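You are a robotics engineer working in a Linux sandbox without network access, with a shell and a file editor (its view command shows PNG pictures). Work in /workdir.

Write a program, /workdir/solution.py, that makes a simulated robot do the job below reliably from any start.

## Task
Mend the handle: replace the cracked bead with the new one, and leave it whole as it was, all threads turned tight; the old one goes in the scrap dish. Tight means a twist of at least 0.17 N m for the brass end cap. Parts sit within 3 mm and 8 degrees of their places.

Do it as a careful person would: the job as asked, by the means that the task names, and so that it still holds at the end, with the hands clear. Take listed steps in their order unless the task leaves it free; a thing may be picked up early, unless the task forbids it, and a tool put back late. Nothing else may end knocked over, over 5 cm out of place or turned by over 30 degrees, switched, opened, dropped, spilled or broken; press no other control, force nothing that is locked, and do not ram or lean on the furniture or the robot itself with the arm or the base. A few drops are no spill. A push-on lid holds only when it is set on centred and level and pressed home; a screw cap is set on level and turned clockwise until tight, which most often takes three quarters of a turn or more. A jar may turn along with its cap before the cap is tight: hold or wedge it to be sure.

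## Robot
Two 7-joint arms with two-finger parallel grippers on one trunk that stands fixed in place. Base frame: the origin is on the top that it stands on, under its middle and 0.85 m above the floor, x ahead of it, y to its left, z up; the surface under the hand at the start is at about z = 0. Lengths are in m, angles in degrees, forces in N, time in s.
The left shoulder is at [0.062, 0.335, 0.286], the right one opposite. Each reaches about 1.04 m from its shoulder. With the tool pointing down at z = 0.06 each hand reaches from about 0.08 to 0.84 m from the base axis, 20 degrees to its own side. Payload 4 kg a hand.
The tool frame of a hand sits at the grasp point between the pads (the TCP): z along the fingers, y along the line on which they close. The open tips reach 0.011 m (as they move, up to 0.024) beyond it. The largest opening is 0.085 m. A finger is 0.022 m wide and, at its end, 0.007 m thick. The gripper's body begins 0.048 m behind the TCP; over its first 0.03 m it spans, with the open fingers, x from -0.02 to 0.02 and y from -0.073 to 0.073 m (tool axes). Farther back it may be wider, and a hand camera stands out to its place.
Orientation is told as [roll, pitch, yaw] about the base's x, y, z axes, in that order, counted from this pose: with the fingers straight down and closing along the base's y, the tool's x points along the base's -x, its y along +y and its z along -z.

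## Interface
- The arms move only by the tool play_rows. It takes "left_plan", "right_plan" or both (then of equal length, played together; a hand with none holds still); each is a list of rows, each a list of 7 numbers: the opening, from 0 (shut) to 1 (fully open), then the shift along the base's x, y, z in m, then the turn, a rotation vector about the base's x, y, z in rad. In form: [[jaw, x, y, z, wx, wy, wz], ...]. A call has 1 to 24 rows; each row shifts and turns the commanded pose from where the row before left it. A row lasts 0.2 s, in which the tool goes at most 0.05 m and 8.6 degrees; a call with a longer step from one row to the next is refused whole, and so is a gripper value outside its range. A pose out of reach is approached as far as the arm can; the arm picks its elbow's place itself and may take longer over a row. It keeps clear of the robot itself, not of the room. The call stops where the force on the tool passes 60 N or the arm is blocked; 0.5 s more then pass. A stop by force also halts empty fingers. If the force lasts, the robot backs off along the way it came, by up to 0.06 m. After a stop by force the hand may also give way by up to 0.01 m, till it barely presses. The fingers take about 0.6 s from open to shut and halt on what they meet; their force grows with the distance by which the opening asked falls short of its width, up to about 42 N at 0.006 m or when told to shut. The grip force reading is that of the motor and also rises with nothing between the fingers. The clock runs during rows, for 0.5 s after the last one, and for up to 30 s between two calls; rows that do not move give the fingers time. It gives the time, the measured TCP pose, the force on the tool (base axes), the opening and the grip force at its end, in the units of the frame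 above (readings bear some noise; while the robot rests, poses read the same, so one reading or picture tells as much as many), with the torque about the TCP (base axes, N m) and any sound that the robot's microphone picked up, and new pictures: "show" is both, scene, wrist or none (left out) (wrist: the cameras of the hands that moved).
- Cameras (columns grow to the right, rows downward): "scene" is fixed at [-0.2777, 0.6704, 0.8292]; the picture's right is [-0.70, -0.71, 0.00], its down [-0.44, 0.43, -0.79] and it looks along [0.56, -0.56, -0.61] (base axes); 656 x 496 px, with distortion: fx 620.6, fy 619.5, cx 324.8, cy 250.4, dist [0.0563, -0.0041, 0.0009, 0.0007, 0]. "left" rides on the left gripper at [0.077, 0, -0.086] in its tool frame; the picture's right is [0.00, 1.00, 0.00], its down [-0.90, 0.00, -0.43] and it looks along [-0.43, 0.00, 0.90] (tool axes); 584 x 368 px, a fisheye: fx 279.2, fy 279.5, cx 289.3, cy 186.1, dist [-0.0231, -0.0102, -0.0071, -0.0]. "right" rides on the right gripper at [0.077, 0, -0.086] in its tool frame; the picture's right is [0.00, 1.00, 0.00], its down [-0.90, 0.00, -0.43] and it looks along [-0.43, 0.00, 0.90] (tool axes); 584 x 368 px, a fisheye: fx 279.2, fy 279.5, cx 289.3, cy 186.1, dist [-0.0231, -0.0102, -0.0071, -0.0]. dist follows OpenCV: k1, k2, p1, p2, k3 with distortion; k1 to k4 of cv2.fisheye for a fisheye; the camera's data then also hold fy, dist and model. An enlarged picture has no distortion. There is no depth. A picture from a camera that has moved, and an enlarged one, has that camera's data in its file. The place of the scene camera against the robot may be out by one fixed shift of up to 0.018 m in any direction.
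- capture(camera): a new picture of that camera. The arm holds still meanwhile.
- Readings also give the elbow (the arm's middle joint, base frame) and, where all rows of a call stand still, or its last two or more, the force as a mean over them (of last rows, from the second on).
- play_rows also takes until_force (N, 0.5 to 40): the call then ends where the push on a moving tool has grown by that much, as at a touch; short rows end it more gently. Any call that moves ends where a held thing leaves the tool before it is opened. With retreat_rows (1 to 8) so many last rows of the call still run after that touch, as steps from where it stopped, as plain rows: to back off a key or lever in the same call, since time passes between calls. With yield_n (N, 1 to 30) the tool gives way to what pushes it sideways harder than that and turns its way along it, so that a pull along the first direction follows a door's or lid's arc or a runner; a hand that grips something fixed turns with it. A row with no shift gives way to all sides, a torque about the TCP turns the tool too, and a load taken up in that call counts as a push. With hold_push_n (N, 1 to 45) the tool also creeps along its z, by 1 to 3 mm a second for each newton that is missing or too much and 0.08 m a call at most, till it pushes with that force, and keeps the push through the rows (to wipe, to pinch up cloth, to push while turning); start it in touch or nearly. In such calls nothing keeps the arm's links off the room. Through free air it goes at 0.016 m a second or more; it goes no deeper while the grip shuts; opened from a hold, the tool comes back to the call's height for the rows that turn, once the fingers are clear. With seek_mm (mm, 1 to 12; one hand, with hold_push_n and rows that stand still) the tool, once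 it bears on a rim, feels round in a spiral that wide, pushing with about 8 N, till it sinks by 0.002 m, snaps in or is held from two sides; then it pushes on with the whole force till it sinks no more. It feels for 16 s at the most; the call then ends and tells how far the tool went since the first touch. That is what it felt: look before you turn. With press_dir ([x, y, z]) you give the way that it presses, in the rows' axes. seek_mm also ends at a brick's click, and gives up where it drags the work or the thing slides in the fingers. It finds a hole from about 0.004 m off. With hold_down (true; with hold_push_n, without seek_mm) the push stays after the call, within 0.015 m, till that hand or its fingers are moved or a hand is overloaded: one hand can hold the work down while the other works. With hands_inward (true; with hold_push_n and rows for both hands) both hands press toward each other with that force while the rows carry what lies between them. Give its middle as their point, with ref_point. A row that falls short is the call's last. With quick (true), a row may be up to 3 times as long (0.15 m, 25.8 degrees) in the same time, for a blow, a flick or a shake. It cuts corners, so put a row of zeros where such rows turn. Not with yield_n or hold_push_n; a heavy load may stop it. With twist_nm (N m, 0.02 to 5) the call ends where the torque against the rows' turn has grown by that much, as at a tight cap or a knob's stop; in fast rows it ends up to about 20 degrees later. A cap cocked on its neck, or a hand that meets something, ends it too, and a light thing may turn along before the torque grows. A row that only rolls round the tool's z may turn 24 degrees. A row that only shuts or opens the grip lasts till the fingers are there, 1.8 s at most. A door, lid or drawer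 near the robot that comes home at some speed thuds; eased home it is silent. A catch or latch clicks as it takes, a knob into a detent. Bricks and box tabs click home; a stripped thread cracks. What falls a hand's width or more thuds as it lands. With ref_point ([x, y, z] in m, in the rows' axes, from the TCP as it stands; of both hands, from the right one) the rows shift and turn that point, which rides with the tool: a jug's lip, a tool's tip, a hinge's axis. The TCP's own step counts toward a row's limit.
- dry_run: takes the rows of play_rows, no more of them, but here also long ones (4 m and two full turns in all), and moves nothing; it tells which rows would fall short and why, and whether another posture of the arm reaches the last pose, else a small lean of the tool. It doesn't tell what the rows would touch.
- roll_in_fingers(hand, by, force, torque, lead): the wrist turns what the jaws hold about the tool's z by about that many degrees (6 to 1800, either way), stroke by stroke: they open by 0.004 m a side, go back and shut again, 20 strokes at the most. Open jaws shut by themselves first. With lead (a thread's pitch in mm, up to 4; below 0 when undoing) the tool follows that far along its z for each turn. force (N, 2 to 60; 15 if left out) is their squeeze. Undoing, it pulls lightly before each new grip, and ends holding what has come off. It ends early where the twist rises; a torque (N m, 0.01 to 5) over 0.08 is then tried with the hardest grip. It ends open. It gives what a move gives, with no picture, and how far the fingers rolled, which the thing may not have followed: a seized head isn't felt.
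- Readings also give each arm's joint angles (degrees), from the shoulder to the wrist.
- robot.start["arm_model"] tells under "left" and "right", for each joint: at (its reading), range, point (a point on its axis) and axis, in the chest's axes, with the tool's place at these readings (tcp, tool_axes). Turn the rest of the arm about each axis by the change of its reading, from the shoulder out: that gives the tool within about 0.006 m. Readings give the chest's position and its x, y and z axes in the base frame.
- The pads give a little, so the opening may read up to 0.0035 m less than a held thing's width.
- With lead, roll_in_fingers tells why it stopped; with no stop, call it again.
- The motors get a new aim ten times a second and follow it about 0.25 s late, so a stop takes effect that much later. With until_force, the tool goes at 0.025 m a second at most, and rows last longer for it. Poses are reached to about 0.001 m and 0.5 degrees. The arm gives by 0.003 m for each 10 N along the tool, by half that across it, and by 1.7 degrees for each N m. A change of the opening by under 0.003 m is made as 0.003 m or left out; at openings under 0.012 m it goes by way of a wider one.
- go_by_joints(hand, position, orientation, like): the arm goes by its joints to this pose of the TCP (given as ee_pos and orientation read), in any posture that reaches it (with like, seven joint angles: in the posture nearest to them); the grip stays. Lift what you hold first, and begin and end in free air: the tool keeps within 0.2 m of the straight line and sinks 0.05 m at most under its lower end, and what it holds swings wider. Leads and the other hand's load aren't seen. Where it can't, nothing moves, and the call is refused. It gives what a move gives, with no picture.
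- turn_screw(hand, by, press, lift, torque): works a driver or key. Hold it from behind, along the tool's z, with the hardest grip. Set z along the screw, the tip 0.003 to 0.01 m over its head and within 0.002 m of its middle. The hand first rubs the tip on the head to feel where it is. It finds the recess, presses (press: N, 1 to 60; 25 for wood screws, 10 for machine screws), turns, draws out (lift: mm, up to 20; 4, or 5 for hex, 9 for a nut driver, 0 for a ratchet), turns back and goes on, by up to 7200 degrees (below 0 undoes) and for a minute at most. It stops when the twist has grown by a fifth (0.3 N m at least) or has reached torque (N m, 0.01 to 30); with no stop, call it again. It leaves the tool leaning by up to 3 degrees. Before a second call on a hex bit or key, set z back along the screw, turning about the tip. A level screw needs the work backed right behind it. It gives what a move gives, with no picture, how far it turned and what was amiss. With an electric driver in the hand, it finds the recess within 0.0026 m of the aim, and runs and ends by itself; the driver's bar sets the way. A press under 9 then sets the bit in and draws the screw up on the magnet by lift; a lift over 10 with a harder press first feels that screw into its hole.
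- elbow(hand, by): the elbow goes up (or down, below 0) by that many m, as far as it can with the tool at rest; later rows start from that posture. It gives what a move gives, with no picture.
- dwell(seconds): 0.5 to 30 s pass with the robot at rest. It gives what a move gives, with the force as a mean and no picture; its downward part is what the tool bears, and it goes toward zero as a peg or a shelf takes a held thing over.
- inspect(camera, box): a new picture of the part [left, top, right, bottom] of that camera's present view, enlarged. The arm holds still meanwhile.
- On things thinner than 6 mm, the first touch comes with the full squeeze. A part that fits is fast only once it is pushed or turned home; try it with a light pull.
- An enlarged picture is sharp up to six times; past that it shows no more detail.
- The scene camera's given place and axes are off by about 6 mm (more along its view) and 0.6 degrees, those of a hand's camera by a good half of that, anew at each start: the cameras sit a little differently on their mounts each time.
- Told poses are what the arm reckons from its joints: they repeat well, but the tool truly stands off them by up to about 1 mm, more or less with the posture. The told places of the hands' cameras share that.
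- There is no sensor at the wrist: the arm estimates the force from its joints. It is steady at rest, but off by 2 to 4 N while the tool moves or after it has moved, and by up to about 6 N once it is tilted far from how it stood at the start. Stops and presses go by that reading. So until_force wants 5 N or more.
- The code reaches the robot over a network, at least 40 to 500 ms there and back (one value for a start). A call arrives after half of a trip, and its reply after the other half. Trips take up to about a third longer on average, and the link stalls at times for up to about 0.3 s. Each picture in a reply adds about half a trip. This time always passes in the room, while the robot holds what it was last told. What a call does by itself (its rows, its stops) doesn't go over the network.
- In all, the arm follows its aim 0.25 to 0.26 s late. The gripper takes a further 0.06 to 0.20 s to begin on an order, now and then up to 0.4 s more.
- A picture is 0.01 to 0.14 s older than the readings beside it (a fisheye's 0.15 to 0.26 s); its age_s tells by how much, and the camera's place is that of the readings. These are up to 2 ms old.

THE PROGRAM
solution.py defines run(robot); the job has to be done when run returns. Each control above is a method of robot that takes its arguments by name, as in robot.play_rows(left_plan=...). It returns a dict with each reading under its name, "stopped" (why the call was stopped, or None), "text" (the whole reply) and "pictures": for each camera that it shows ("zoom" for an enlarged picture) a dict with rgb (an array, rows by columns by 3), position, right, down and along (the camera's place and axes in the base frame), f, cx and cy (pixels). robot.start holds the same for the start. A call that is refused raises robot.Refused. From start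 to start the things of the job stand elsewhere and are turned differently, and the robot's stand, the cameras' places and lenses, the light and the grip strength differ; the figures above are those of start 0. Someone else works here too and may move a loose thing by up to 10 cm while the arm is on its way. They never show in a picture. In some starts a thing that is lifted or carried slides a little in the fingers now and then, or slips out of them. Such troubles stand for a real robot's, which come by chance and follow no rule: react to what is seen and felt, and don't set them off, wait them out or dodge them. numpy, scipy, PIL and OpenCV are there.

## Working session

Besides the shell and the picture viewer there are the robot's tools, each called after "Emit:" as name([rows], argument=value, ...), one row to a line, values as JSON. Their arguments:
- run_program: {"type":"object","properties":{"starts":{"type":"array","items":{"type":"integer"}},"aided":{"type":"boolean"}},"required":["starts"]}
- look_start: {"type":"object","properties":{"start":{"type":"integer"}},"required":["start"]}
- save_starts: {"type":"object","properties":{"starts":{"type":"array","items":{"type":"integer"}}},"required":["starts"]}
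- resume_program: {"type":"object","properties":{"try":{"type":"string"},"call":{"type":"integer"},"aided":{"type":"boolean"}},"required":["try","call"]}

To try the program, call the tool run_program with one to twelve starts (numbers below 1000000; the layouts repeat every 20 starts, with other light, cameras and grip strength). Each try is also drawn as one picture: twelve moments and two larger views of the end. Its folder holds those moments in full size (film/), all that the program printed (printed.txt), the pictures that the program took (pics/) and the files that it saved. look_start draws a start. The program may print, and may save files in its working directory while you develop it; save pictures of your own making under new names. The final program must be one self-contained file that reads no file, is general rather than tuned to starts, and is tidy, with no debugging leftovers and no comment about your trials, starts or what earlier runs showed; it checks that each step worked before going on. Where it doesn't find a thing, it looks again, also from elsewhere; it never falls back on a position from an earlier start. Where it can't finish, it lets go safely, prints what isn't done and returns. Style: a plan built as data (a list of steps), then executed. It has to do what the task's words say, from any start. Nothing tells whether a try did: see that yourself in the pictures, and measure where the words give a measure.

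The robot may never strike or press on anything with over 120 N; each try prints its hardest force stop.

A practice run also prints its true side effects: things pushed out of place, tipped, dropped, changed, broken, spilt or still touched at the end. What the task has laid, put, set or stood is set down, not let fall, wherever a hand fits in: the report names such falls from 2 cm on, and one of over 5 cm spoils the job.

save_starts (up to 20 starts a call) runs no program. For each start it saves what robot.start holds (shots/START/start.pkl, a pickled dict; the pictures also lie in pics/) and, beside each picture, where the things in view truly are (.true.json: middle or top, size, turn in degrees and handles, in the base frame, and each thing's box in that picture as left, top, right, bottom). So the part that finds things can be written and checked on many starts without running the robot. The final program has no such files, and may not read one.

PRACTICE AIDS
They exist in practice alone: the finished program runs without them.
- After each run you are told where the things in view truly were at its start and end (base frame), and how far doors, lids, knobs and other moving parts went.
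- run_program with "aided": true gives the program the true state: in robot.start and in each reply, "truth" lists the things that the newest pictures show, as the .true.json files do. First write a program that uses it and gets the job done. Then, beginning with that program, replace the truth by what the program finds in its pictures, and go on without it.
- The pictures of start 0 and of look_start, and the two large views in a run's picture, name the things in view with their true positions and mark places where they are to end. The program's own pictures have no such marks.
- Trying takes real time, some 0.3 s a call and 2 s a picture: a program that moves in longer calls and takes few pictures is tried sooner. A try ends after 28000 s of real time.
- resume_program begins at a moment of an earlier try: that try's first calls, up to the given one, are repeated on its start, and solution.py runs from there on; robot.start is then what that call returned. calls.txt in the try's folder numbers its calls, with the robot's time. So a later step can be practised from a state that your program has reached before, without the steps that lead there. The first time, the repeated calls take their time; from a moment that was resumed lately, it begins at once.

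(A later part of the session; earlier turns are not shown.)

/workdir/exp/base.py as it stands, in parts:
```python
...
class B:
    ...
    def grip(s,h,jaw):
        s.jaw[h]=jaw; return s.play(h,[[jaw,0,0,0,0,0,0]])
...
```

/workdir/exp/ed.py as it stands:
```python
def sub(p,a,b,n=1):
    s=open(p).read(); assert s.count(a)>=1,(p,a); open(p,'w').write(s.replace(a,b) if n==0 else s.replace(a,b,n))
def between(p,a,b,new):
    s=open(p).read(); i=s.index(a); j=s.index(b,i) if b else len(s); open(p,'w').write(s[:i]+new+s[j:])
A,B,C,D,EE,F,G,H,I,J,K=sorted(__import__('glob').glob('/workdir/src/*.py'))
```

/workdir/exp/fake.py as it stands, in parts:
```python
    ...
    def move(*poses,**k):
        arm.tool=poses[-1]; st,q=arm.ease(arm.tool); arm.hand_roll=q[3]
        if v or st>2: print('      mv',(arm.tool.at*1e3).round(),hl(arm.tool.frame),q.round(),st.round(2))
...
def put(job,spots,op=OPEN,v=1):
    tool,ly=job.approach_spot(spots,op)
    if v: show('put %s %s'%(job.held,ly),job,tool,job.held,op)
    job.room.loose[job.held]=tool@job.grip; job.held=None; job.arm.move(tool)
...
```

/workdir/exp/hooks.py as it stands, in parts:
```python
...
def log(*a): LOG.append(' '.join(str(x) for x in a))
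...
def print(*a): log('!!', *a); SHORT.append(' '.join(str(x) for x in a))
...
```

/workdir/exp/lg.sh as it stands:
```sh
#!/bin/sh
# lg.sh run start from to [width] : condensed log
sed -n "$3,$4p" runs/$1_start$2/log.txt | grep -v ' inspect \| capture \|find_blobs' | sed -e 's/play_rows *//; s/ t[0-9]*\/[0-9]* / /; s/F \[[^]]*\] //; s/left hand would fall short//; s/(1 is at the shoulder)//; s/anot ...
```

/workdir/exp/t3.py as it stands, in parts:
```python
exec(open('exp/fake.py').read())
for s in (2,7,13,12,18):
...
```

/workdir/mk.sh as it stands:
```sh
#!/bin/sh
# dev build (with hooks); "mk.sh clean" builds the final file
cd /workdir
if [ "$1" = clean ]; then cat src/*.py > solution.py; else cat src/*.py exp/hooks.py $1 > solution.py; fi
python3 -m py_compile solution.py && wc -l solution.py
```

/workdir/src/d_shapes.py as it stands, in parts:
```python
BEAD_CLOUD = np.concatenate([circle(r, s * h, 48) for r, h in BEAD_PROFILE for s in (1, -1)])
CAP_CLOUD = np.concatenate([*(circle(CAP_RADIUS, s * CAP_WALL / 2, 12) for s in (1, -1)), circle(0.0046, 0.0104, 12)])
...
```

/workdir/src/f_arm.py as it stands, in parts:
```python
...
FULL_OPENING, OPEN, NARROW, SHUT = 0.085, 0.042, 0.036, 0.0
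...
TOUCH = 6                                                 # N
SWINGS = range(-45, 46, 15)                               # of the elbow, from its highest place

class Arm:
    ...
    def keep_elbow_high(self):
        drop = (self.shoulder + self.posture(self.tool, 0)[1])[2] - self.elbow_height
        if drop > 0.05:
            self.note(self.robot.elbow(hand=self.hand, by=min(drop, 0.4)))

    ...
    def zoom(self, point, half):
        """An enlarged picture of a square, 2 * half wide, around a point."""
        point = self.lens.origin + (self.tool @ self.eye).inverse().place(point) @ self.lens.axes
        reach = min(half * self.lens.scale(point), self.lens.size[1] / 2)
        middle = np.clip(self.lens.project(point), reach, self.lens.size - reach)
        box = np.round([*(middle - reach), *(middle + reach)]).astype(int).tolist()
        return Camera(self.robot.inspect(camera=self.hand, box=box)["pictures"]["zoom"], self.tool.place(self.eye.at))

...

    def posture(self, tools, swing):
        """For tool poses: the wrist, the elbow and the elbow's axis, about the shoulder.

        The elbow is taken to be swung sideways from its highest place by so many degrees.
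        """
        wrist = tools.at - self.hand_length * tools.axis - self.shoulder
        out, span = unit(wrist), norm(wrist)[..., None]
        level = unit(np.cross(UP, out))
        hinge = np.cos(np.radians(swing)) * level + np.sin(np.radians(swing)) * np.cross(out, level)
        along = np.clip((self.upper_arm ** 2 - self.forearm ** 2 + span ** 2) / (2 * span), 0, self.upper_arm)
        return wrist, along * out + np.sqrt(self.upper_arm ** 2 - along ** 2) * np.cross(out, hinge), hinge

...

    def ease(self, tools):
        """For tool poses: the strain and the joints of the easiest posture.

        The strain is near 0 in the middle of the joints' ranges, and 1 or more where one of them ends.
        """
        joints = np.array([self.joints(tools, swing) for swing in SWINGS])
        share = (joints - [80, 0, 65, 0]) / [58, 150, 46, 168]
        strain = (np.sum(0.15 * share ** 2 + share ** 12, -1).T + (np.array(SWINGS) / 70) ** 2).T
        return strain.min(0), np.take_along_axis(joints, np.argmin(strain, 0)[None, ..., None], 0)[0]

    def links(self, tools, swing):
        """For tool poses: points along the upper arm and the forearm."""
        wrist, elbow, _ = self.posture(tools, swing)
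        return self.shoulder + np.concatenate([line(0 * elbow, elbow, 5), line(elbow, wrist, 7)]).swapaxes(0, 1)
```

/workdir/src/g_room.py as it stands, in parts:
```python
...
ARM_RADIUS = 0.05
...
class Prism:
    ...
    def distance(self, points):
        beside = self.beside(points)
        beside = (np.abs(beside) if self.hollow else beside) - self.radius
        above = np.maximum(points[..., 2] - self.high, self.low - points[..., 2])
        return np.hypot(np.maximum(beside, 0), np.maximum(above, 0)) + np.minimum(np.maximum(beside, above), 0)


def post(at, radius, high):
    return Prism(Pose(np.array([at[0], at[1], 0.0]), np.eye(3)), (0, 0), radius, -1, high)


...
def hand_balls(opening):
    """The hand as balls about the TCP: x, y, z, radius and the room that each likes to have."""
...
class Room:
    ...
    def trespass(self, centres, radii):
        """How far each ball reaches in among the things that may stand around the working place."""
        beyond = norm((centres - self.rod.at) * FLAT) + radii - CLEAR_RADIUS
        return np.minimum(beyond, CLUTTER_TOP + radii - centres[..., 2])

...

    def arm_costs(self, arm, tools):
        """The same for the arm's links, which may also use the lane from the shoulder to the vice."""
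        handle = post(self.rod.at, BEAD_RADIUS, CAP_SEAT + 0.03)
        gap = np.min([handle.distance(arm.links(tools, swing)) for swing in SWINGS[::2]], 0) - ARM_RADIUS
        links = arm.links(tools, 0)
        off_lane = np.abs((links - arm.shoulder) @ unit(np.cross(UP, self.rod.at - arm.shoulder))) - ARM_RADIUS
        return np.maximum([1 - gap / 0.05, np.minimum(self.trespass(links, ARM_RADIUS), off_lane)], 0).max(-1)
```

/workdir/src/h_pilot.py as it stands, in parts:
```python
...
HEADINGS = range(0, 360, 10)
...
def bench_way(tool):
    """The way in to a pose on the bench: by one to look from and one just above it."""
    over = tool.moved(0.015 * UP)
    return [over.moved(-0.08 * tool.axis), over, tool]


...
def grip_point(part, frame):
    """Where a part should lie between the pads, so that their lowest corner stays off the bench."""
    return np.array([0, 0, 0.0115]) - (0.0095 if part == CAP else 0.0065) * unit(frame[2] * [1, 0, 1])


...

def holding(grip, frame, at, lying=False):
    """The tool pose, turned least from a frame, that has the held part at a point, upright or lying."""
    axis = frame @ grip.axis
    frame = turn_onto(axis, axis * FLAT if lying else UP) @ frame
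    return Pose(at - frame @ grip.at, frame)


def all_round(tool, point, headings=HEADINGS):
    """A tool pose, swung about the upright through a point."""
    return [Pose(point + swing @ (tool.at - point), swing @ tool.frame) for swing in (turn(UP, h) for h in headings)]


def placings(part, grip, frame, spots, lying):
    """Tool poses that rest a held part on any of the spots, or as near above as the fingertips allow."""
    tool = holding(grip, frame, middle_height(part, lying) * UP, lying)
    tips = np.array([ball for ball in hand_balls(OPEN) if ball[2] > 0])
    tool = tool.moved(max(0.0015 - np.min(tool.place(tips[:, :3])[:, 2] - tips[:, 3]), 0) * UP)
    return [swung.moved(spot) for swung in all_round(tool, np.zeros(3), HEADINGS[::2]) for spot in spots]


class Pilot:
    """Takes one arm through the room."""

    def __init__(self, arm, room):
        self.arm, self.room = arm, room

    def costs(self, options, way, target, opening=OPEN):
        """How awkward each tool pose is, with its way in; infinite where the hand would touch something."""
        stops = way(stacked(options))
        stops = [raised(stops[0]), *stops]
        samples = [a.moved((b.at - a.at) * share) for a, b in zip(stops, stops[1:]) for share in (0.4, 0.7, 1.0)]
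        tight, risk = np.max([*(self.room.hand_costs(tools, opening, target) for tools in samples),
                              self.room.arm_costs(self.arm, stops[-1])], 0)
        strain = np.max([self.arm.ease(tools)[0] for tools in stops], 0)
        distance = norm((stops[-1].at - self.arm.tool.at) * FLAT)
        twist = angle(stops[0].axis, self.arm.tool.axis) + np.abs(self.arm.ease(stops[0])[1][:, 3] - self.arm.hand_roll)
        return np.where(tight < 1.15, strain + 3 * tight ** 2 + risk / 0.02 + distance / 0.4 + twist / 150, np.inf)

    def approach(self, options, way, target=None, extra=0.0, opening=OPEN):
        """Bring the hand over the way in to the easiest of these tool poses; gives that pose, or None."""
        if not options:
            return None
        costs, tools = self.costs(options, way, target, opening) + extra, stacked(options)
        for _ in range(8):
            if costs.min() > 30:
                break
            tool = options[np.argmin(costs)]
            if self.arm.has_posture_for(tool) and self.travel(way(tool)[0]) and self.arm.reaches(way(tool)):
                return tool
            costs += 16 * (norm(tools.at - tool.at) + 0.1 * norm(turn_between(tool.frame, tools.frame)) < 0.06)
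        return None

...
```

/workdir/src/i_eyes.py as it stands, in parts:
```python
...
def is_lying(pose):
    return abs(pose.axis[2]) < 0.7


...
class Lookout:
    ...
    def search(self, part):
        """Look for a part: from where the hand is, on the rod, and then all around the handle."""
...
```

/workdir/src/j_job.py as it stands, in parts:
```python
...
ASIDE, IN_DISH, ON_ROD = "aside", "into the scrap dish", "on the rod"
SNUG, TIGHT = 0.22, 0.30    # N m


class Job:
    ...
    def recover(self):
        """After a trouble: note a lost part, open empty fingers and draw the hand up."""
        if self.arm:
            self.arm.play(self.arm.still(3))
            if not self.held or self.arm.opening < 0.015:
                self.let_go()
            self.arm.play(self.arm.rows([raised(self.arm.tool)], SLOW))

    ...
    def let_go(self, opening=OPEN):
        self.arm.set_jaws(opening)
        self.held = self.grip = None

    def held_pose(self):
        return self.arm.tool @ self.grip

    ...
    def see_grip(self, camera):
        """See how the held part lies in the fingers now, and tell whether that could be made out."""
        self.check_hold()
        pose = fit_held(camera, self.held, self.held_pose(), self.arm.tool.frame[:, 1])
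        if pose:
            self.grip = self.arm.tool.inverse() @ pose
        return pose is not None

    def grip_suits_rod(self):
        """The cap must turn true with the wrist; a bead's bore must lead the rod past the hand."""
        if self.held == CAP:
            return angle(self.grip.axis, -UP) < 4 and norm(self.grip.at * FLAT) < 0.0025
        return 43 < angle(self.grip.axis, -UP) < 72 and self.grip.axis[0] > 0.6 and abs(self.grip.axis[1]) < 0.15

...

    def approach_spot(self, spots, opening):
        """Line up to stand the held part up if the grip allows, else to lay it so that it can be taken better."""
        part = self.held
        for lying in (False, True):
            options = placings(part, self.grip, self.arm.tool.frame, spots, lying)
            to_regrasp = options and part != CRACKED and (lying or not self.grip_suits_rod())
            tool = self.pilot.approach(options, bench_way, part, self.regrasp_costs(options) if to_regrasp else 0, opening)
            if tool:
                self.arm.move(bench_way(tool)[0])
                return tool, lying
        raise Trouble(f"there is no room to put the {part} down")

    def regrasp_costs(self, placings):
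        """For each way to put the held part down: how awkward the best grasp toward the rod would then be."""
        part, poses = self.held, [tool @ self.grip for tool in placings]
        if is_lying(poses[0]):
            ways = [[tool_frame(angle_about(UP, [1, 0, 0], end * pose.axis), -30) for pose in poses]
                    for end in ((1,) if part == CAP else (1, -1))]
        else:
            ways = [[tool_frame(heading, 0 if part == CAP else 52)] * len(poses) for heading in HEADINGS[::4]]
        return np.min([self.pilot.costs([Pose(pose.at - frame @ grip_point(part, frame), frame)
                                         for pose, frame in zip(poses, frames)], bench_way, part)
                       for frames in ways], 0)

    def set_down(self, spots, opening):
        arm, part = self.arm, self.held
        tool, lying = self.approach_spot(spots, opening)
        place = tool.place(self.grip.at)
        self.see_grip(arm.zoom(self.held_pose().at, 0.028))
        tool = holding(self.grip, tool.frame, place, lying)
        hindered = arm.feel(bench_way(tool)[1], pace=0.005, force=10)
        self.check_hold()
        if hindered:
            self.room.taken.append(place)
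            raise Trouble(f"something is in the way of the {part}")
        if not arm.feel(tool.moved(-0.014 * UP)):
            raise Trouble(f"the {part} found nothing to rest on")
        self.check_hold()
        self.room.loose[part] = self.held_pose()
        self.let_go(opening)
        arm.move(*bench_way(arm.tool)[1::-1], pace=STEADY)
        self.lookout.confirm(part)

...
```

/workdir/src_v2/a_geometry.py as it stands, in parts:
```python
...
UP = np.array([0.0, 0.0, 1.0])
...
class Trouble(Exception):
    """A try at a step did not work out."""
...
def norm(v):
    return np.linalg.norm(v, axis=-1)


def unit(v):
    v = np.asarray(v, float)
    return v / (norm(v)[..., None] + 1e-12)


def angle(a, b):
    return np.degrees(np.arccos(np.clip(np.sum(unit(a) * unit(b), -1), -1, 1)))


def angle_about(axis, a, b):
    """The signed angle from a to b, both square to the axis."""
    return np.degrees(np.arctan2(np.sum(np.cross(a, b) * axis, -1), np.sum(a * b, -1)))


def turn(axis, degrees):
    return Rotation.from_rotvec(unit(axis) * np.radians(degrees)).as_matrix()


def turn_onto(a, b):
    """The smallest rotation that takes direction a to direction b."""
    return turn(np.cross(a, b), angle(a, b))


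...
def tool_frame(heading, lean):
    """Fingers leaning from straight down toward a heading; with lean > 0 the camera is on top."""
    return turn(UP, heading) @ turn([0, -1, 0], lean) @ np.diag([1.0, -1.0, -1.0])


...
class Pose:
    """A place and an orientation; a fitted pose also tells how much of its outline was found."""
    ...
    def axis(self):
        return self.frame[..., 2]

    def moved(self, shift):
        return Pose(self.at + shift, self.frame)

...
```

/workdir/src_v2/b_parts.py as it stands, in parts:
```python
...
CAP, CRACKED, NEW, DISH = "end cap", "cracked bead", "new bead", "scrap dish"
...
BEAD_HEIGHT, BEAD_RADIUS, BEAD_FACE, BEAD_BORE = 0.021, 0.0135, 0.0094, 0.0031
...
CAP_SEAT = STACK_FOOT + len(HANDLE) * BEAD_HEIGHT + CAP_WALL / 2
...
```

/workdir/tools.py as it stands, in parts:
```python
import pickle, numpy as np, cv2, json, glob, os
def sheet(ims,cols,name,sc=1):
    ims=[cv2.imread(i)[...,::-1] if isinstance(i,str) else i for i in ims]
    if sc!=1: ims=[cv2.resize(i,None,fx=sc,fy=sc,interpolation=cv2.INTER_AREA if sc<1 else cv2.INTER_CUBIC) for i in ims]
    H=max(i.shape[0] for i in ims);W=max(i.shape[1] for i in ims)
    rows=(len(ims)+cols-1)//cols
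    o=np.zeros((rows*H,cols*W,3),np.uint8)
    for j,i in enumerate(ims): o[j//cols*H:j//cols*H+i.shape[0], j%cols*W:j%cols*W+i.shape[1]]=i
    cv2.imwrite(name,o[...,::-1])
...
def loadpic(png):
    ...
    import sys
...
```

View /workdir/shots/18/pics/000_scene.png

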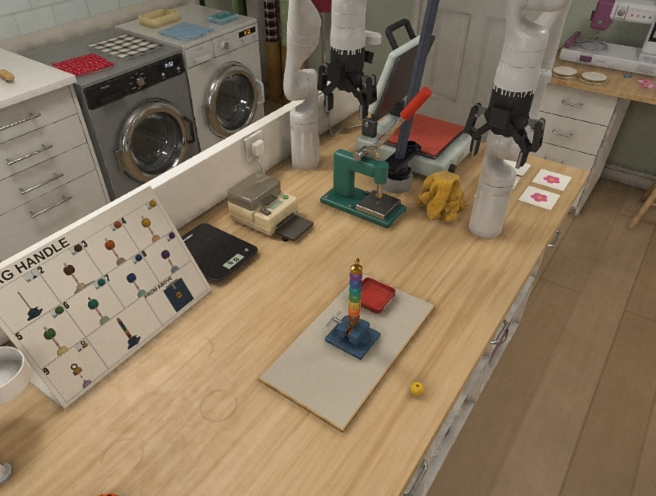

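```bash
cd /workdir && cat runs/016_start18/printed.txt | tail -20 | cut -c1-300; grep -n '!!' runs/016_start18/log.txt | cut -c1-200; grep -c elbow runs/016_start18/log.txt
```

```text
put the new bead on the rod: stopped in row 7 (left hand): the arm was blocked (upper arm 
put the green bead on the rod: the green bead slipped out of the fingers
The handle is mended.
calls 660 real 2267
92:!! DROP at [643.  235.4 246.9]
95:!! put the blue bead aside: the held thing left the tool (hook)
121:!! put the blue bead aside: the blue bead is not where it was thought to be
203:!! put the green bead aside: stopped in row 7 (left hand): the arm was blocked (upper arm on something outside); the commanded pose is now the measured one
238:!! put the cracked bead into the scrap dish: stopped in row 6 (left hand): the arm was blocked (upper arm on something outside); the commanded pose is now the measured one
251:!! put the cracked bead into the scrap dish: stopped in row 6 (left hand): the arm was blocked (upper arm on something outside); the commanded pose is now the measured one
264:!! put the cracked bead into the scrap dish: stopped in row 6 (left hand): the arm was blocked (upper arm on something outside); the commanded pose is now the measured one
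277:!! put the cracked bead into the scrap dish: stopped in row 5 (left hand): the arm was blocked (upper arm on something outside); the commanded pose is now the measured one
290:!! put the cracked bead into the scrap dish: stopped in row 5 (left hand): the arm was blocked (upper arm on something outside); the commanded pose is now the measured one
302:!! DROP at [499.1 165.4 310.8]
305:!! put the cracked bead into the scrap dish: the held thing left the tool (hook)
362:!! put the new bead on the rod: stopped in row 7 (left hand): the arm was blocked (upper arm on something outside); the commanded pose is now the measured one
370:!! put the new bead on the rod: stopped in row 7 (left hand): the arm was blocked (upper arm on something outside); the commanded pose is now the measured one
378:!! put the new bead on the rod: stopped in row 7 (left hand): the arm was blocked (upper arm on something outside); the commanded pose is now the measured one
388:!! put the new bead on the rod: stopped in row 7 (left hand): the arm was blocked (upper arm on something outside); the commanded pose is now the measured one
396:!! put the new bead on the rod: stopped in row 7 (left hand): the arm was blocked (upper arm on something outside); the commanded pose is now the measured one
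404:!! put the new bead on the rod: stopped in row 7 (left hand): the arm was blocked (upper arm on something outside); the commanded pose is now the measured one
412:!! put the new bead on the rod: stopped in row 8 (left hand): the arm was blocked (upper arm on something outside); the commanded pose is now the measured one
420:!! put the new bead on the rod: stopped in row 6 (left hand): the arm was blocked (upper arm on something outside); the commanded pose is now the measured one
428:!! put the new bead on the rod: stopped in row 6 (left hand): the arm was blocked (upper arm on something outside); the commanded pose is now the measured one
436:!! put the new bead on the rod: stopped in row 6 (left hand): the arm was blocked (upper arm on something outside); the commanded pose is now the measured one
444:!! put the new bead on the rod: stopped in row 6 (left hand): the arm was blocked (upper arm on something outside); the commanded pose is now the measured one
452:!! put the new bead on the rod: stopped in row 6 (left hand): the arm was blocked (upper arm on something outside); the commanded pose is now the measured one
460:!! put the new bead on the rod: stopped in row 6 (left hand): the arm was blocked (upper arm on something outside); the commanded pose is now the measured one
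468:!! put the new bead on the rod: stopped in row 6 (left hand): the arm was blocked (upper arm on something outside); the commanded pose is now the measured one
476:!! put the new bead on the rod: stopped in row 7 (left hand): the arm was blocked (upper arm on something outside); the commanded pose is now the measured one
541:!! DROP at [644.2 238.  248.7]
544:!! put the green bead on the rod: the green bead slipped out of the fingers
703:!! The handle is mended.
1
```

```bash
cd /workdir && python3 - <<'E'
import re
rows=[]
for i,l in enumerate(open('runs/016_start18/log.txt')):
    m=re.search(r'\[ *([-\d.]+) +([-\d.]+) +([-\d.]+)\] \(h(-?\d+) l(\d+)\) F \[ *([-\d.]+) +([-\d.]+) +([-\d.]+)\] op([\d.]+) el([\d.]+) q \[(.*?)\]',l)
    if m:
        g=m.groups(); F=[float(x) for x in g[5:8]]
        if max(map(abs,F))>9 and 'roll' not in l: print(i+1,g[:5],F,g[9],g[10], l[m.end():m.end()+80].strip())
E
```

```text
(no output)
```

```bash
cd /workdir && exp/lg.sh 016 18 1 60 150; echo ...; exp/lg.sh 016 18 192 240 150; echo; exp/lg.sh 016 18 345 372 150
```

```text
 find_handle [662. 234. 0.] ax[0. 0.] s0.50
 find_handle [521. 153. 0.] ax[0. 0.] s0.11
 find_handle [650. 237. 0.] ax[0. 0.] s0.43
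1 [374 31. 497] (h179 l1) op85 el0.66 q [ 33 -3 117 132] right hand out of reach, approached as far as the arm can: row 3 (row 3: joint 6 at its end ;
2 [ 324 -334. 506. ] (h130 l0) op85 el0.70 q [ 74 1 110 128] 
3 [372 395 408. ] (h180 l0) op42 el0.71 q [ 87 0 92 -167] 
4 [372 395 408. ] (h180 l0) op42 el0.71 q [ 87 0 92 -167] 
 fit_fingers off [0 1. 1] s0.92
== survey
8 [420 340 386] (h131 l11) op42 el0.71 q [ 93 6 77 -146] 
10 [468 287 363] (h88 l23) op42 el0.71 q [ 98 19 65 -130] 
12 [515 232 342. ] (h56 l34) op42 el0.70 q [ 100 37 59 -115] 
14 [563 178 319] (h30 l45) op42 el0.68 q [ 98 57 61 -101] 
16 [564 179 320] (h30 l45) op42 el0.68 q [ 99 57 60 -101] 
 find_handle [650. 243. 0.] ax[0. 0.] s0.32
 find_rectangle [648. 243. 9.] ax[0. 0.] s0.08 yaw0
== search new bead
 fit_part new bead [688 426 14] ax[ 0 -0. ] s0.88 true [690. 427. 11.] tilt 0 yaw 27.0
 cracked_share 0.000
== find_dish
22 [496 171. 319] (h60 l25) op42 el0.67 q [ 81 31 82 -106] 
24 [497 171 319] (h60 l25) op42 el0.68 q [ 82 31 82 -106] 
 find_rectangle [509 212 21. ] ax[0. 0.] s0.58 yaw0
== unscrew
28 [650 243 300] (h100 l0) op42 el0.60 q [ 45 7 92 -112] 
30 [649 242 283] (h100 l0) op42 el0.60 q [ 48 7 89 -112] 
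 fit_part end cap [649 241 222] ax[0 0] s0.91 yaw0 true [650. 242. 235.] tilt 0 yaw -180.0
32 [650 241 251] (h100 l0) op42 el0.59 q [ 53 7 84 -112] 
33 [649 241 244] (h100 l0) op42 el0.59 q [ 55 7 82 -112] 
34 roll_in_fingers {'by': -1800, 'force': 60, 'lead': -0.8} [649 241 245] (h150 l0) op37 el0.59 q [ 55 -16 84 -149] fingers rolled: -770 | strokes: 5
35 roll_in_fingers {'by': -1800, 'force': 60, 'lead': -0.8} [649 241 252] (h160 l1) op24 el0.59 q [ 55 -21 85 -156] fingers rolled: -730 | strokes: 5 
36 [649 241 252] (h160 l1) op24 el0.59 q [ 55 -21 85 -156] 
37 [649 241 282] (h160 l1) op24 el0.59 q [ 51 -21 89 -157] 
== set_aside
39 [650. 241 300] (h160 l1) op24 el0.59 q [ 47 -21 93 -157] 
41 [554 312 299] (h140 l1) op24 el0.66 q [ 75 -13 80 -131] 
43 [555. 312 130. ] (h140 l1) op24 el0.62 q [ 93 -19 54 -125] 
 fit_part end cap [555 312 108] ax[0 0] s0.78 yaw38 true [555. 313. 120.] tilt 1 yaw -142.0
 see_grip end cap [-0. 0 21] ax[-0 0] s0.78
45 {'until_force': 10} [555. 312 51] (h139 l1) op24 el0.59 q [ 96 -23 43 -122] 
46 {'until_force': 6} [555 312 35] (h139 l1) op24 el0.58 q [ 97 -24 41 -121] TOUCH11; the commanded pose now lies on the row's line, as far along as t
47 [555 312 35] (h139 l1) op42 el0.58 q [ 97 -24 41 -121] 
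48 [553 312 130] (h139 l1) op42 el0.62 q [ 93 -19 54 -125] 
 fit_part end cap [555 312 14] ax[-0 -0] s0.84 yaw38 true [555. 313. 26.] tilt 0 yaw -142.0
== unthread purple bead
51 [553 312 300] (h139 l1) op42 el0.66 q [ 75 -13 80 -130] 
...
166 [641 237. 165] (h30 l52) op42 el0.58 q [ 110 68 16 -125] 
 fit_part green bead [649 241 145] ax[ 0 -0. ] s0.72 true [650. 242. 145.] tilt 0 yaw -180.0
168 [641 236 157. ] (h30 l52) op42 el0.58 q [ 110 69 14 -127] 
169 [641 236 157] (h30 l52) op26 el0.58 q [ 110 69 14 -127] 
170 [641 236 269] (h30 l52) op26 el0.65 q [ 104 56 31 -102] 
== set_aside
172 [641 236 299] (h30 l52) op26 el0.66 q [101 53 36 -95] 
174 [564 237 299] (h60 l48) op26 el0.64 q [ 88 35 67 -103] 
176 [486 238 300] (h90 l52) op26 el0.60 q [ 77 23 91 -118] 
178 [488 237 148] (h90 l51) op26 el0.55 q [ 86 23 76 -132] the left upper arm leant on something, up to 53 N | hardest press of base, trunk or arm so 
!! put the green bead aside: stopped in row 7 (left hand): the arm was blocked (upper arm on something outside)
== recover
179 [488 237 148] (h90 l51) op26 el0.55 q [ 86 23 76 -132] hardest press of base, trunk or arm so far: 60 N | stops so far: 1
180 [488 237 300. ] (h90 l51) op26 el0.61 q [ 77 26 92 -121] hardest press of base, trunk or arm so far: 60 N | stops so far: 1
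== set_aside
183 [487 239 98] (h90 l52) op26 el0.52 q [ 86 21 72 -134] the left upper arm leant on something, up to 57 N | hardest press of base, trunk or arm so f
 fit_part green bead [487 249 85] ax[ 0 -1] s0.88 true [488. 250. 86.] tilt 0 yaw -120.0
 see_grip green bead [-4 0 16. ] ax[50 0] s0.88
185 {'until_force': 10} [485 302 45] (h90 l51) op26 el0.50 q [ 95 24 58 -136] the left upper arm leant on something, up to 40 N | hardest press of bas
186 {'until_force': 6} [486 302 33. ] (h90 l51) op26 el0.49 q [ 95 23 56 -137] the left upper arm leant on something, up to 13 N | hardest press of ba
187 [485 302. 32] (h90 l51) op42 el0.49 q [ 95 23 56 -137] the left upper arm leant on something, up to 6 N | hardest press of base, trunk or arm so f
188 [486 243 99] (h90 l51) op42 el0.52 q [ 88 21 70 -133] the left upper arm leant on something, up to 39 N | hardest press of base, trunk or arm so f
 fit_part green bead [485 311. 20] ax[-0 0] s0.88 true [486. 312. 20.] tilt 0 yaw -120.0
== unthread cracked bead
191 [485. 239 299] (h90 l51) op42 el0.62 q [ 78 26 92 -121] the left upper arm leant on something, up to 39 N | hardest press of base, trunk or arm so
193 [564 238 299] (h60 l47) op42 el0.65 q [ 88 38 68 -106] hardest press of base, trunk or arm so far: 60 N | stops so far: 1
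195 [641 236 300] (h30 l52) op42 el0.67 q [101 57 38 -99] hardest press of base, trunk or arm so far: 60 N | stops so far: 1
197 [641 237. 144] (h30 l52) op42 el0.58 q [ 111 81 18 -139] hardest press of base, trunk or arm so far: 60 N | stops so far: 1
 fit_part cracked bead [650. 241 124] ax[ 0 -0] s0.72 true [650. 242. 124.] tilt 0 yaw -180.0
199 [642 236 136] (h30 l52) op42 el0.57 q [ 110 81 18 -139] hardest press of base, trunk or arm so far: 60 N | stops so far: 1
200 [642 236 136] (h30 l52) op26 el0.57 q [ 110 81 18 -140] hardest press of base, trunk or arm so far: 60 N | stops so far: 1
201 [642 236 269] (h30 l52) op26 el0.66 q [ 104 60 34 -104] hardest press of base, trunk or arm so far: 60 N | stops so far: 1
== scrap
== find_dish
203 [642 236 300. ] (h30 l52) op26 el0.67 q [101 56 38 -98] hardest press of base, trunk or arm so far: 60 N | stops so far: 1
205 [493 186 320] (h60 l25) op26 el0.68 q [ 85 19 76 -94] hardest press of base, trunk or arm so far: 60 N | stops so far: 1
207 [492 186 319] (h60 l25) op26 el0.68 q [ 85 19 76 -95] hardest press of base, trunk or arm so far: 60 N | stops so far: 1
 find_rectangle [509 212 21. ] ax[0. 0.] s0.58 yaw90
211 [499 147 300. ] (h80 l52) op26 el0.59 q [ 67 28 97 -119] hardest press of base, trunk or arm so far: 60 N | stops so far: 1
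213 [500 154 186] (h80 l51) op26 el0.56 q [ 77 25 83 -128] the left upper arm leant on something, up to 52 N | hardest press of base, trunk or arm so 
!! put the cracked bead into the scrap dish: stopped in row 6 (left hand): the arm was blocked (upper arm on something outside)
== recover
214 [501. 154 186] (h81 l50) op26 el0.56 q [ 77 25 83 -128] the left upper arm leant on something, up to 11 N | hardest press of base, trunk or arm so

 fit_part cracked bead [508 264 90] ax[-0 1] s0.83 true [509. 266. 90.] tilt 0 yaw 171.0
 see_grip cracked bead [-4 0 15] ax[48 0] s0.83
320 {'until_force': 10} [509. 213 52] (h-90 l49) op26 el0.51 q [101 -32 43 130] hardest press of base, trunk or arm so far: 66 N | stops so far: 6
321 {'until_force': 6} [508 213 38] (h-90 l49) op26 el0.50 q [102 -32 40 131] hardest press of base, trunk or arm so far: 66 N | stops so far: 6 | TOU
322 [508 213 38. ] (h-90 l49) op36 el0.50 q [102 -32 40 131] hardest press of base, trunk or arm so far: 66 N | stops so far: 6
323 [509 273 105] (h-90 l49) op36 el0.55 q [ 98 -28 54 127] hardest press of base, trunk or arm so far: 66 N | stops so far: 6
 fit_part cracked bead [509 205 25] ax[-0 0] s0.93 true [509. 206. 24.] tilt 0 yaw 171.0
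== fetch new bead
325 [509 273 105] (h-90 l49) op42 el0.55 q [ 98 -28 54 127] hardest press of base, trunk or arm so far: 66 N | stops so far: 6
327 [509 274 300. ] (h-90 l49) op42 el0.64 q [ 88 -30 77 112] hardest press of base, trunk or arm so far: 66 N | stops so far: 6
329 [543 298 300] (h-58 l30) op42 el0.68 q [ 90 -24 65 75] hardest press of base, trunk or arm so far: 66 N | stops so far: 6
331 [577 324 299] (h-19 l22) op42 el0.69 q [93 -8 51 27] hardest press of base, trunk or arm so far: 66 N | stops so far: 6
333 [610 350. 300] (h19 l32) op42 el0.69 q [ 96 12 41 -26] hardest press of base, trunk or arm so far: 66 N | stops so far: 6
335 [644 374 299] (h50 l50) op42 el0.63 q [ 97 20 35 -73] hardest press of base, trunk or arm so far: 66 N | stops so far: 6
337 [653 391 103] (h51 l50) op42 el0.50 q [105 13 11 -84] the left upper arm leant on something, up to 70 N | hardest press of base, trunk or arm so f
!! put the new bead on the rod: stopped in row 7 (left hand): the arm was blocked (upper arm on something outside)
== recover
338 [653 391 103] (h51 l50) op42 el0.50 q [105 13 11 -84] hardest press of base, trunk or arm so far: 68 N | stops so far: 7
339 [653 391 103] (h51 l50) op42 el0.50 q [105 13 11 -84] hardest press of base, trunk or arm so far: 68 N | stops so far: 7
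340 [653 391 299] (h51 l50) op42 el0.62 q [ 95 18 34 -71] hardest press of base, trunk or arm so far: 68 N | stops so far: 7
== fetch new bead
341 [653 391 299] (h51 l50) op42 el0.62 q [ 95 18 34 -71] hardest press of base, trunk or arm so far: 68 N | stops so far: 7
344 [645 388 107] (h51 l50) op42 el0.50 q [106 11 11 -83] the left upper arm leant on something, up to 73 N | hardest press of base, trunk or arm so f
!! put the new bead on the rod: stopped in row 7 (left hand): the arm was blocked (upper arm on something outside)
== recover
345 [644 392. 107] (h52 l50) op42 el0.50 q [106 10 10 -83] the left upper arm leant on something, up to 39 N | hardest press of base, trunk or arm so 
```

```bash
cd /workdir && cp -r src src_v3 && python3 - <<'E'
exec(open('exp/ed.py').read())
sub(F,"SWINGS = range(-45, 46, 15)                               # of the elbow, from its highest place",
      "SWINGS = (0, -15, 15, -30, 30)                            # of the elbow, from its highest place")
sub(F,"        if drop > 0.05:","        if drop > 0.02:")
between(F,"    def ease(self, tools):","    def links",'''    def ease(self, tools):
        """For tool poses: the strain and the joints of the easiest posture.

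        The strain is near 0 in the middle of the joints' ranges, and 1 or more where one of them ends
        or where the wrist is nearly straight, which makes the elbow wander.
        """
        joints = np.array([self.joints(tools, swing) for swing in SWINGS])
        share = (joints - [80, 0, 65, 0]) / [58, 150, 46, 168]
        strain = (np.sum(0.15 * share ** 2 + share ** 12, -1).T + (np.array(SWINGS) / 45) ** 2).T
        straight = (np.maximum(32 - joints[0, ..., 2], 0) / 8) ** 2
        return strain.min(0) + straight, np.take_along_axis(joints, np.argmin(strain, 0)[None, ..., None], 0)[0]

''')
between(G,"    def arm_costs",None,'''    def arm_costs(self, arm, tools):
        """The same for the arm's links, which may also use the lane from the shoulder to the vice."""
        links = np.array([arm.links(tools, swing) for swing in SWINGS])
        gap = post(self.rod.at, BEAD_RADIUS, CAP_SEAT + 0.03).distance(links).min(0) - ARM_RADIUS
        off_lane = np.abs((links[0] - arm.shoulder) @ unit(np.cross(UP, self.rod.at - arm.shoulder))) - 0.03
        return np.maximum([1 - gap / 0.05, 2 * np.minimum(self.trespass(links[0], ARM_RADIUS), off_lane)], 0).max(-1)


''')
between(H,"def holding(","def all_round",'''def holding(grip, frame, at, axis=UP):
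    """The tool pose, turned least from a frame, that has the held part at a point and along an axis."""
    frame = turn_onto(frame @ grip.axis, axis) @ frame
    return Pose(at - frame @ grip.at, frame)


''')
between(H,"def placings(","class Pilot",'''def placings(part, grip, frame, spots, tilt):
    """Tool poses that rest a held part on any of the spots, or as near above as the fingertips allow.

    The part is tilted from upright by so many degrees, in the sense that brings the fingers upright.
    """
    upright = holding(grip, frame, np.zeros(3))
    tool = Pose(np.zeros(3), turn(np.cross(upright.axis, -UP), tilt)) @ upright
    tips = np.array([ball for ball in hand_balls(OPEN) if ball[2] > 0])
    lowest = min(np.min(tool.place(tips[:, :3])[:, 2] - tips[:, 3]) - 0.0015,
                 np.min((tool @ grip).place(CAP_CLOUD if part == CAP else BEAD_CLOUD)[:, 2]))
    return [swung.moved(spot - lowest * UP) for swung in all_round(tool, np.zeros(3), HEADINGS[::2]) for spot in spots]


''')
sub(H,'''        self.arm, self.room = arm, room

''','''        self.arm, self.room = arm, room
        self.chosen = None    # the tool pose last made for
        self.shunned = []     # the wrist's places in poses that led to trouble

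''')
sub(H,'''        return np.where(tight < 1.15, strain + 3 * tight ** 2 + risk / 0.02 + distance / 0.4 + twist / 150, np.inf)
''','''        shame = sum(norm(self.arm.wrist(stops[-1]) - wrist) < 0.08 for wrist in self.shunned)
        cost = strain + 3 * tight ** 2 + risk / 0.02 + distance / 0.4 + twist / 150 + 2 * shame
        return np.where(tight < 1.15, cost, np.inf)

    def shun(self):
        """Prefer other poses to the last chosen one from now on."""
        if self.chosen:
            self.shunned.append(self.arm.wrist(self.chosen))
            self.chosen = None
''')
sub(H,"            tool = options[np.argmin(costs)]\n","            tool = self.chosen = options[np.argmin(costs)]\n")
sub(F,'''    def posture(self, tools, swing):''','''    def wrist(self, tools):
        return tools.at - self.hand_length * tools.axis

    def posture(self, tools, swing):''')
sub(F,"        wrist = tools.at - self.hand_length * tools.axis - self.shoulder\n","        wrist = self.wrist(tools) - self.shoulder\n")
between(J,"    def approach_spot(","    def set_down(",'''    def approach_spot(self, spots, opening):
        """Line up to stand the held part up if the grip allows, else to lay it so that it can be taken better."""
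        part, options, extra = self.held, [], []
        for tilt, cost in TILTS.items() if len(spots) else ():
            tools = placings(part, self.grip, self.arm.tool.frame, spots, tilt)
            to_regrasp = part != CRACKED and not self.grip_suits_rod()
            options += tools
            extra += [cost + (self.regrasp_costs(tools) if to_regrasp else np.zeros(len(tools)))]
        tool = self.pilot.approach(options, bench_way, part, np.ravel(extra), opening)
        if tool is None:
            raise Trouble(f"there is no room to put the {part} down")
        self.arm.move(bench_way(tool)[0])
        return tool

    def regrasp_costs(self, placings):
        """For each way to put the held part down: how awkward the best grasp toward the rod would then be."""
        part, poses = self.held, [tool @ self.grip for tool in placings]
        if is_lying(poses[0]):
            ways = [[tool_frame(angle_about(UP, [1, 0, 0], end * pose.axis), -30) for pose in poses]
                    for end in ((1,) if part == CAP else (1, -1))]
        else:
            ways = [[tool_frame(heading, 0 if part == CAP else 52)] * len(poses) for heading in HEADINGS[::4]]
        return np.min([self.pilot.costs([Pose(pose.at - frame @ grip_point(part, frame), frame)
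                                         for pose, frame in zip(poses, frames)], bench_way, part)
                       for frames in ways], 0)

''')
sub(J,'''        tool, lying = self.approach_spot(spots, opening)
        place = tool.place(self.grip.at)
        self.see_grip(arm.zoom(self.held_pose().at, 0.028))
        tool = holding(self.grip, tool.frame, place, lying)
''','''        tool = self.approach_spot(spots, opening)
        place = tool @ self.grip
        self.see_grip(arm.zoom(self.held_pose().at, 0.028))
        tool = holding(self.grip, tool.frame, place.at, place.axis)
''')
sub(J,"self.room.taken.append(place)","self.room.taken.append(place.at)")
sub(J,"SNUG, TIGHT = 0.22, 0.30    # N m\n","SNUG, TIGHT = 0.22, 0.30             # N m\nTILTS = {0: 0, 20: 4, 90: 10}        # of a part that is put down, and how much each is disliked\n")
sub(J,'''            if not self.held or self.arm.opening < 0.015:
                self.let_go()
''','''            slipped = self.held and self.arm.opening < 0.015
            if slipped or not self.held:
                self.let_go()
            if not slipped:
                self.pilot.shun()
''')
sub('exp/fake.py',"tool,ly=job.approach_spot(spots,op)","tool=job.approach_spot(spots,op); ly='tilt%.0f'%angle((tool@job.grip).axis,UP)")
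E
./mk.sh; sed -n 1,40p dev.py
```

```text
1528 solution.py
from tools import *
for f in sorted(glob.glob('/workdir/src/*.py')): exec(open(f).read())
np.set_printoptions(precision=2,suppress=True,linewidth=170)
def overlay(cam,shape,f,half=None,k=2,gamma=.7,size=600):
    im=cv2.resize(np.uint8(255*(cam.rgb/255.)**gamma),None,fx=k,fy=k,interpolation=cv2.INTER_CUBIC)
    for u in cam.project(shape(cam,f)[0]): cv2.circle(im,tuple(np.int32((u*k+.5*(k-1))*16)),20,(255,0,0),-1,cv2.LINE_AA,4)
    if half:
        c=cam.project(f.at)*k; r=half*cam.scale(f.at)*k
        im=cv2.resize(cv2.getRectSubPix(im,(int(2*r),int(2*r)),tuple(map(float,c))),(size,size),interpolation=cv2.INTER_AREA)
    return im
def dataset():
    D={s:pickle.load(open(f'runs/010_start{s}/data.pkl','rb')) for s in (4,5,6,11,18,19)}
    for s in D:
        d=D[s]['fingers']; f=fit_fingers(Camera(d['pic']),Pose(d['pos'],d['R']),d['opening']); off=d['R'].T@(d['pos']-f.at)
        for d in D[s].values(): d['cam']=Camera(d['pic'],d['R']@off); d['off']=off; d['fs']=f.score
    return D
def truth0(s):
    T={}
    for c in('scene','left','right'):
        for t in json.load(open(f'shots/{s}/pics/000_{c}.true.json'))['things']:
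            if 'centre' in t: T.setdefault(t['name'],t)
            if 'top' in t and 'dish' in t['name']: T.setdefault('dishtop',t)
    return T
def fits(run):
    out=pickle.load(open(f'runs/{run}/fits.pkl','rb'))
    for d in out:
        c=Camera.__new__(Camera); c.__dict__=d['cam']; c.rgb=cv2.imdecode(c.rgb,1); c.size=np.array(c.rgb.shape[1::-1]); d['cam']=c
        for k in('fit','guess'): d[k]=d[k] and Pose(**d[k])
    return out
```

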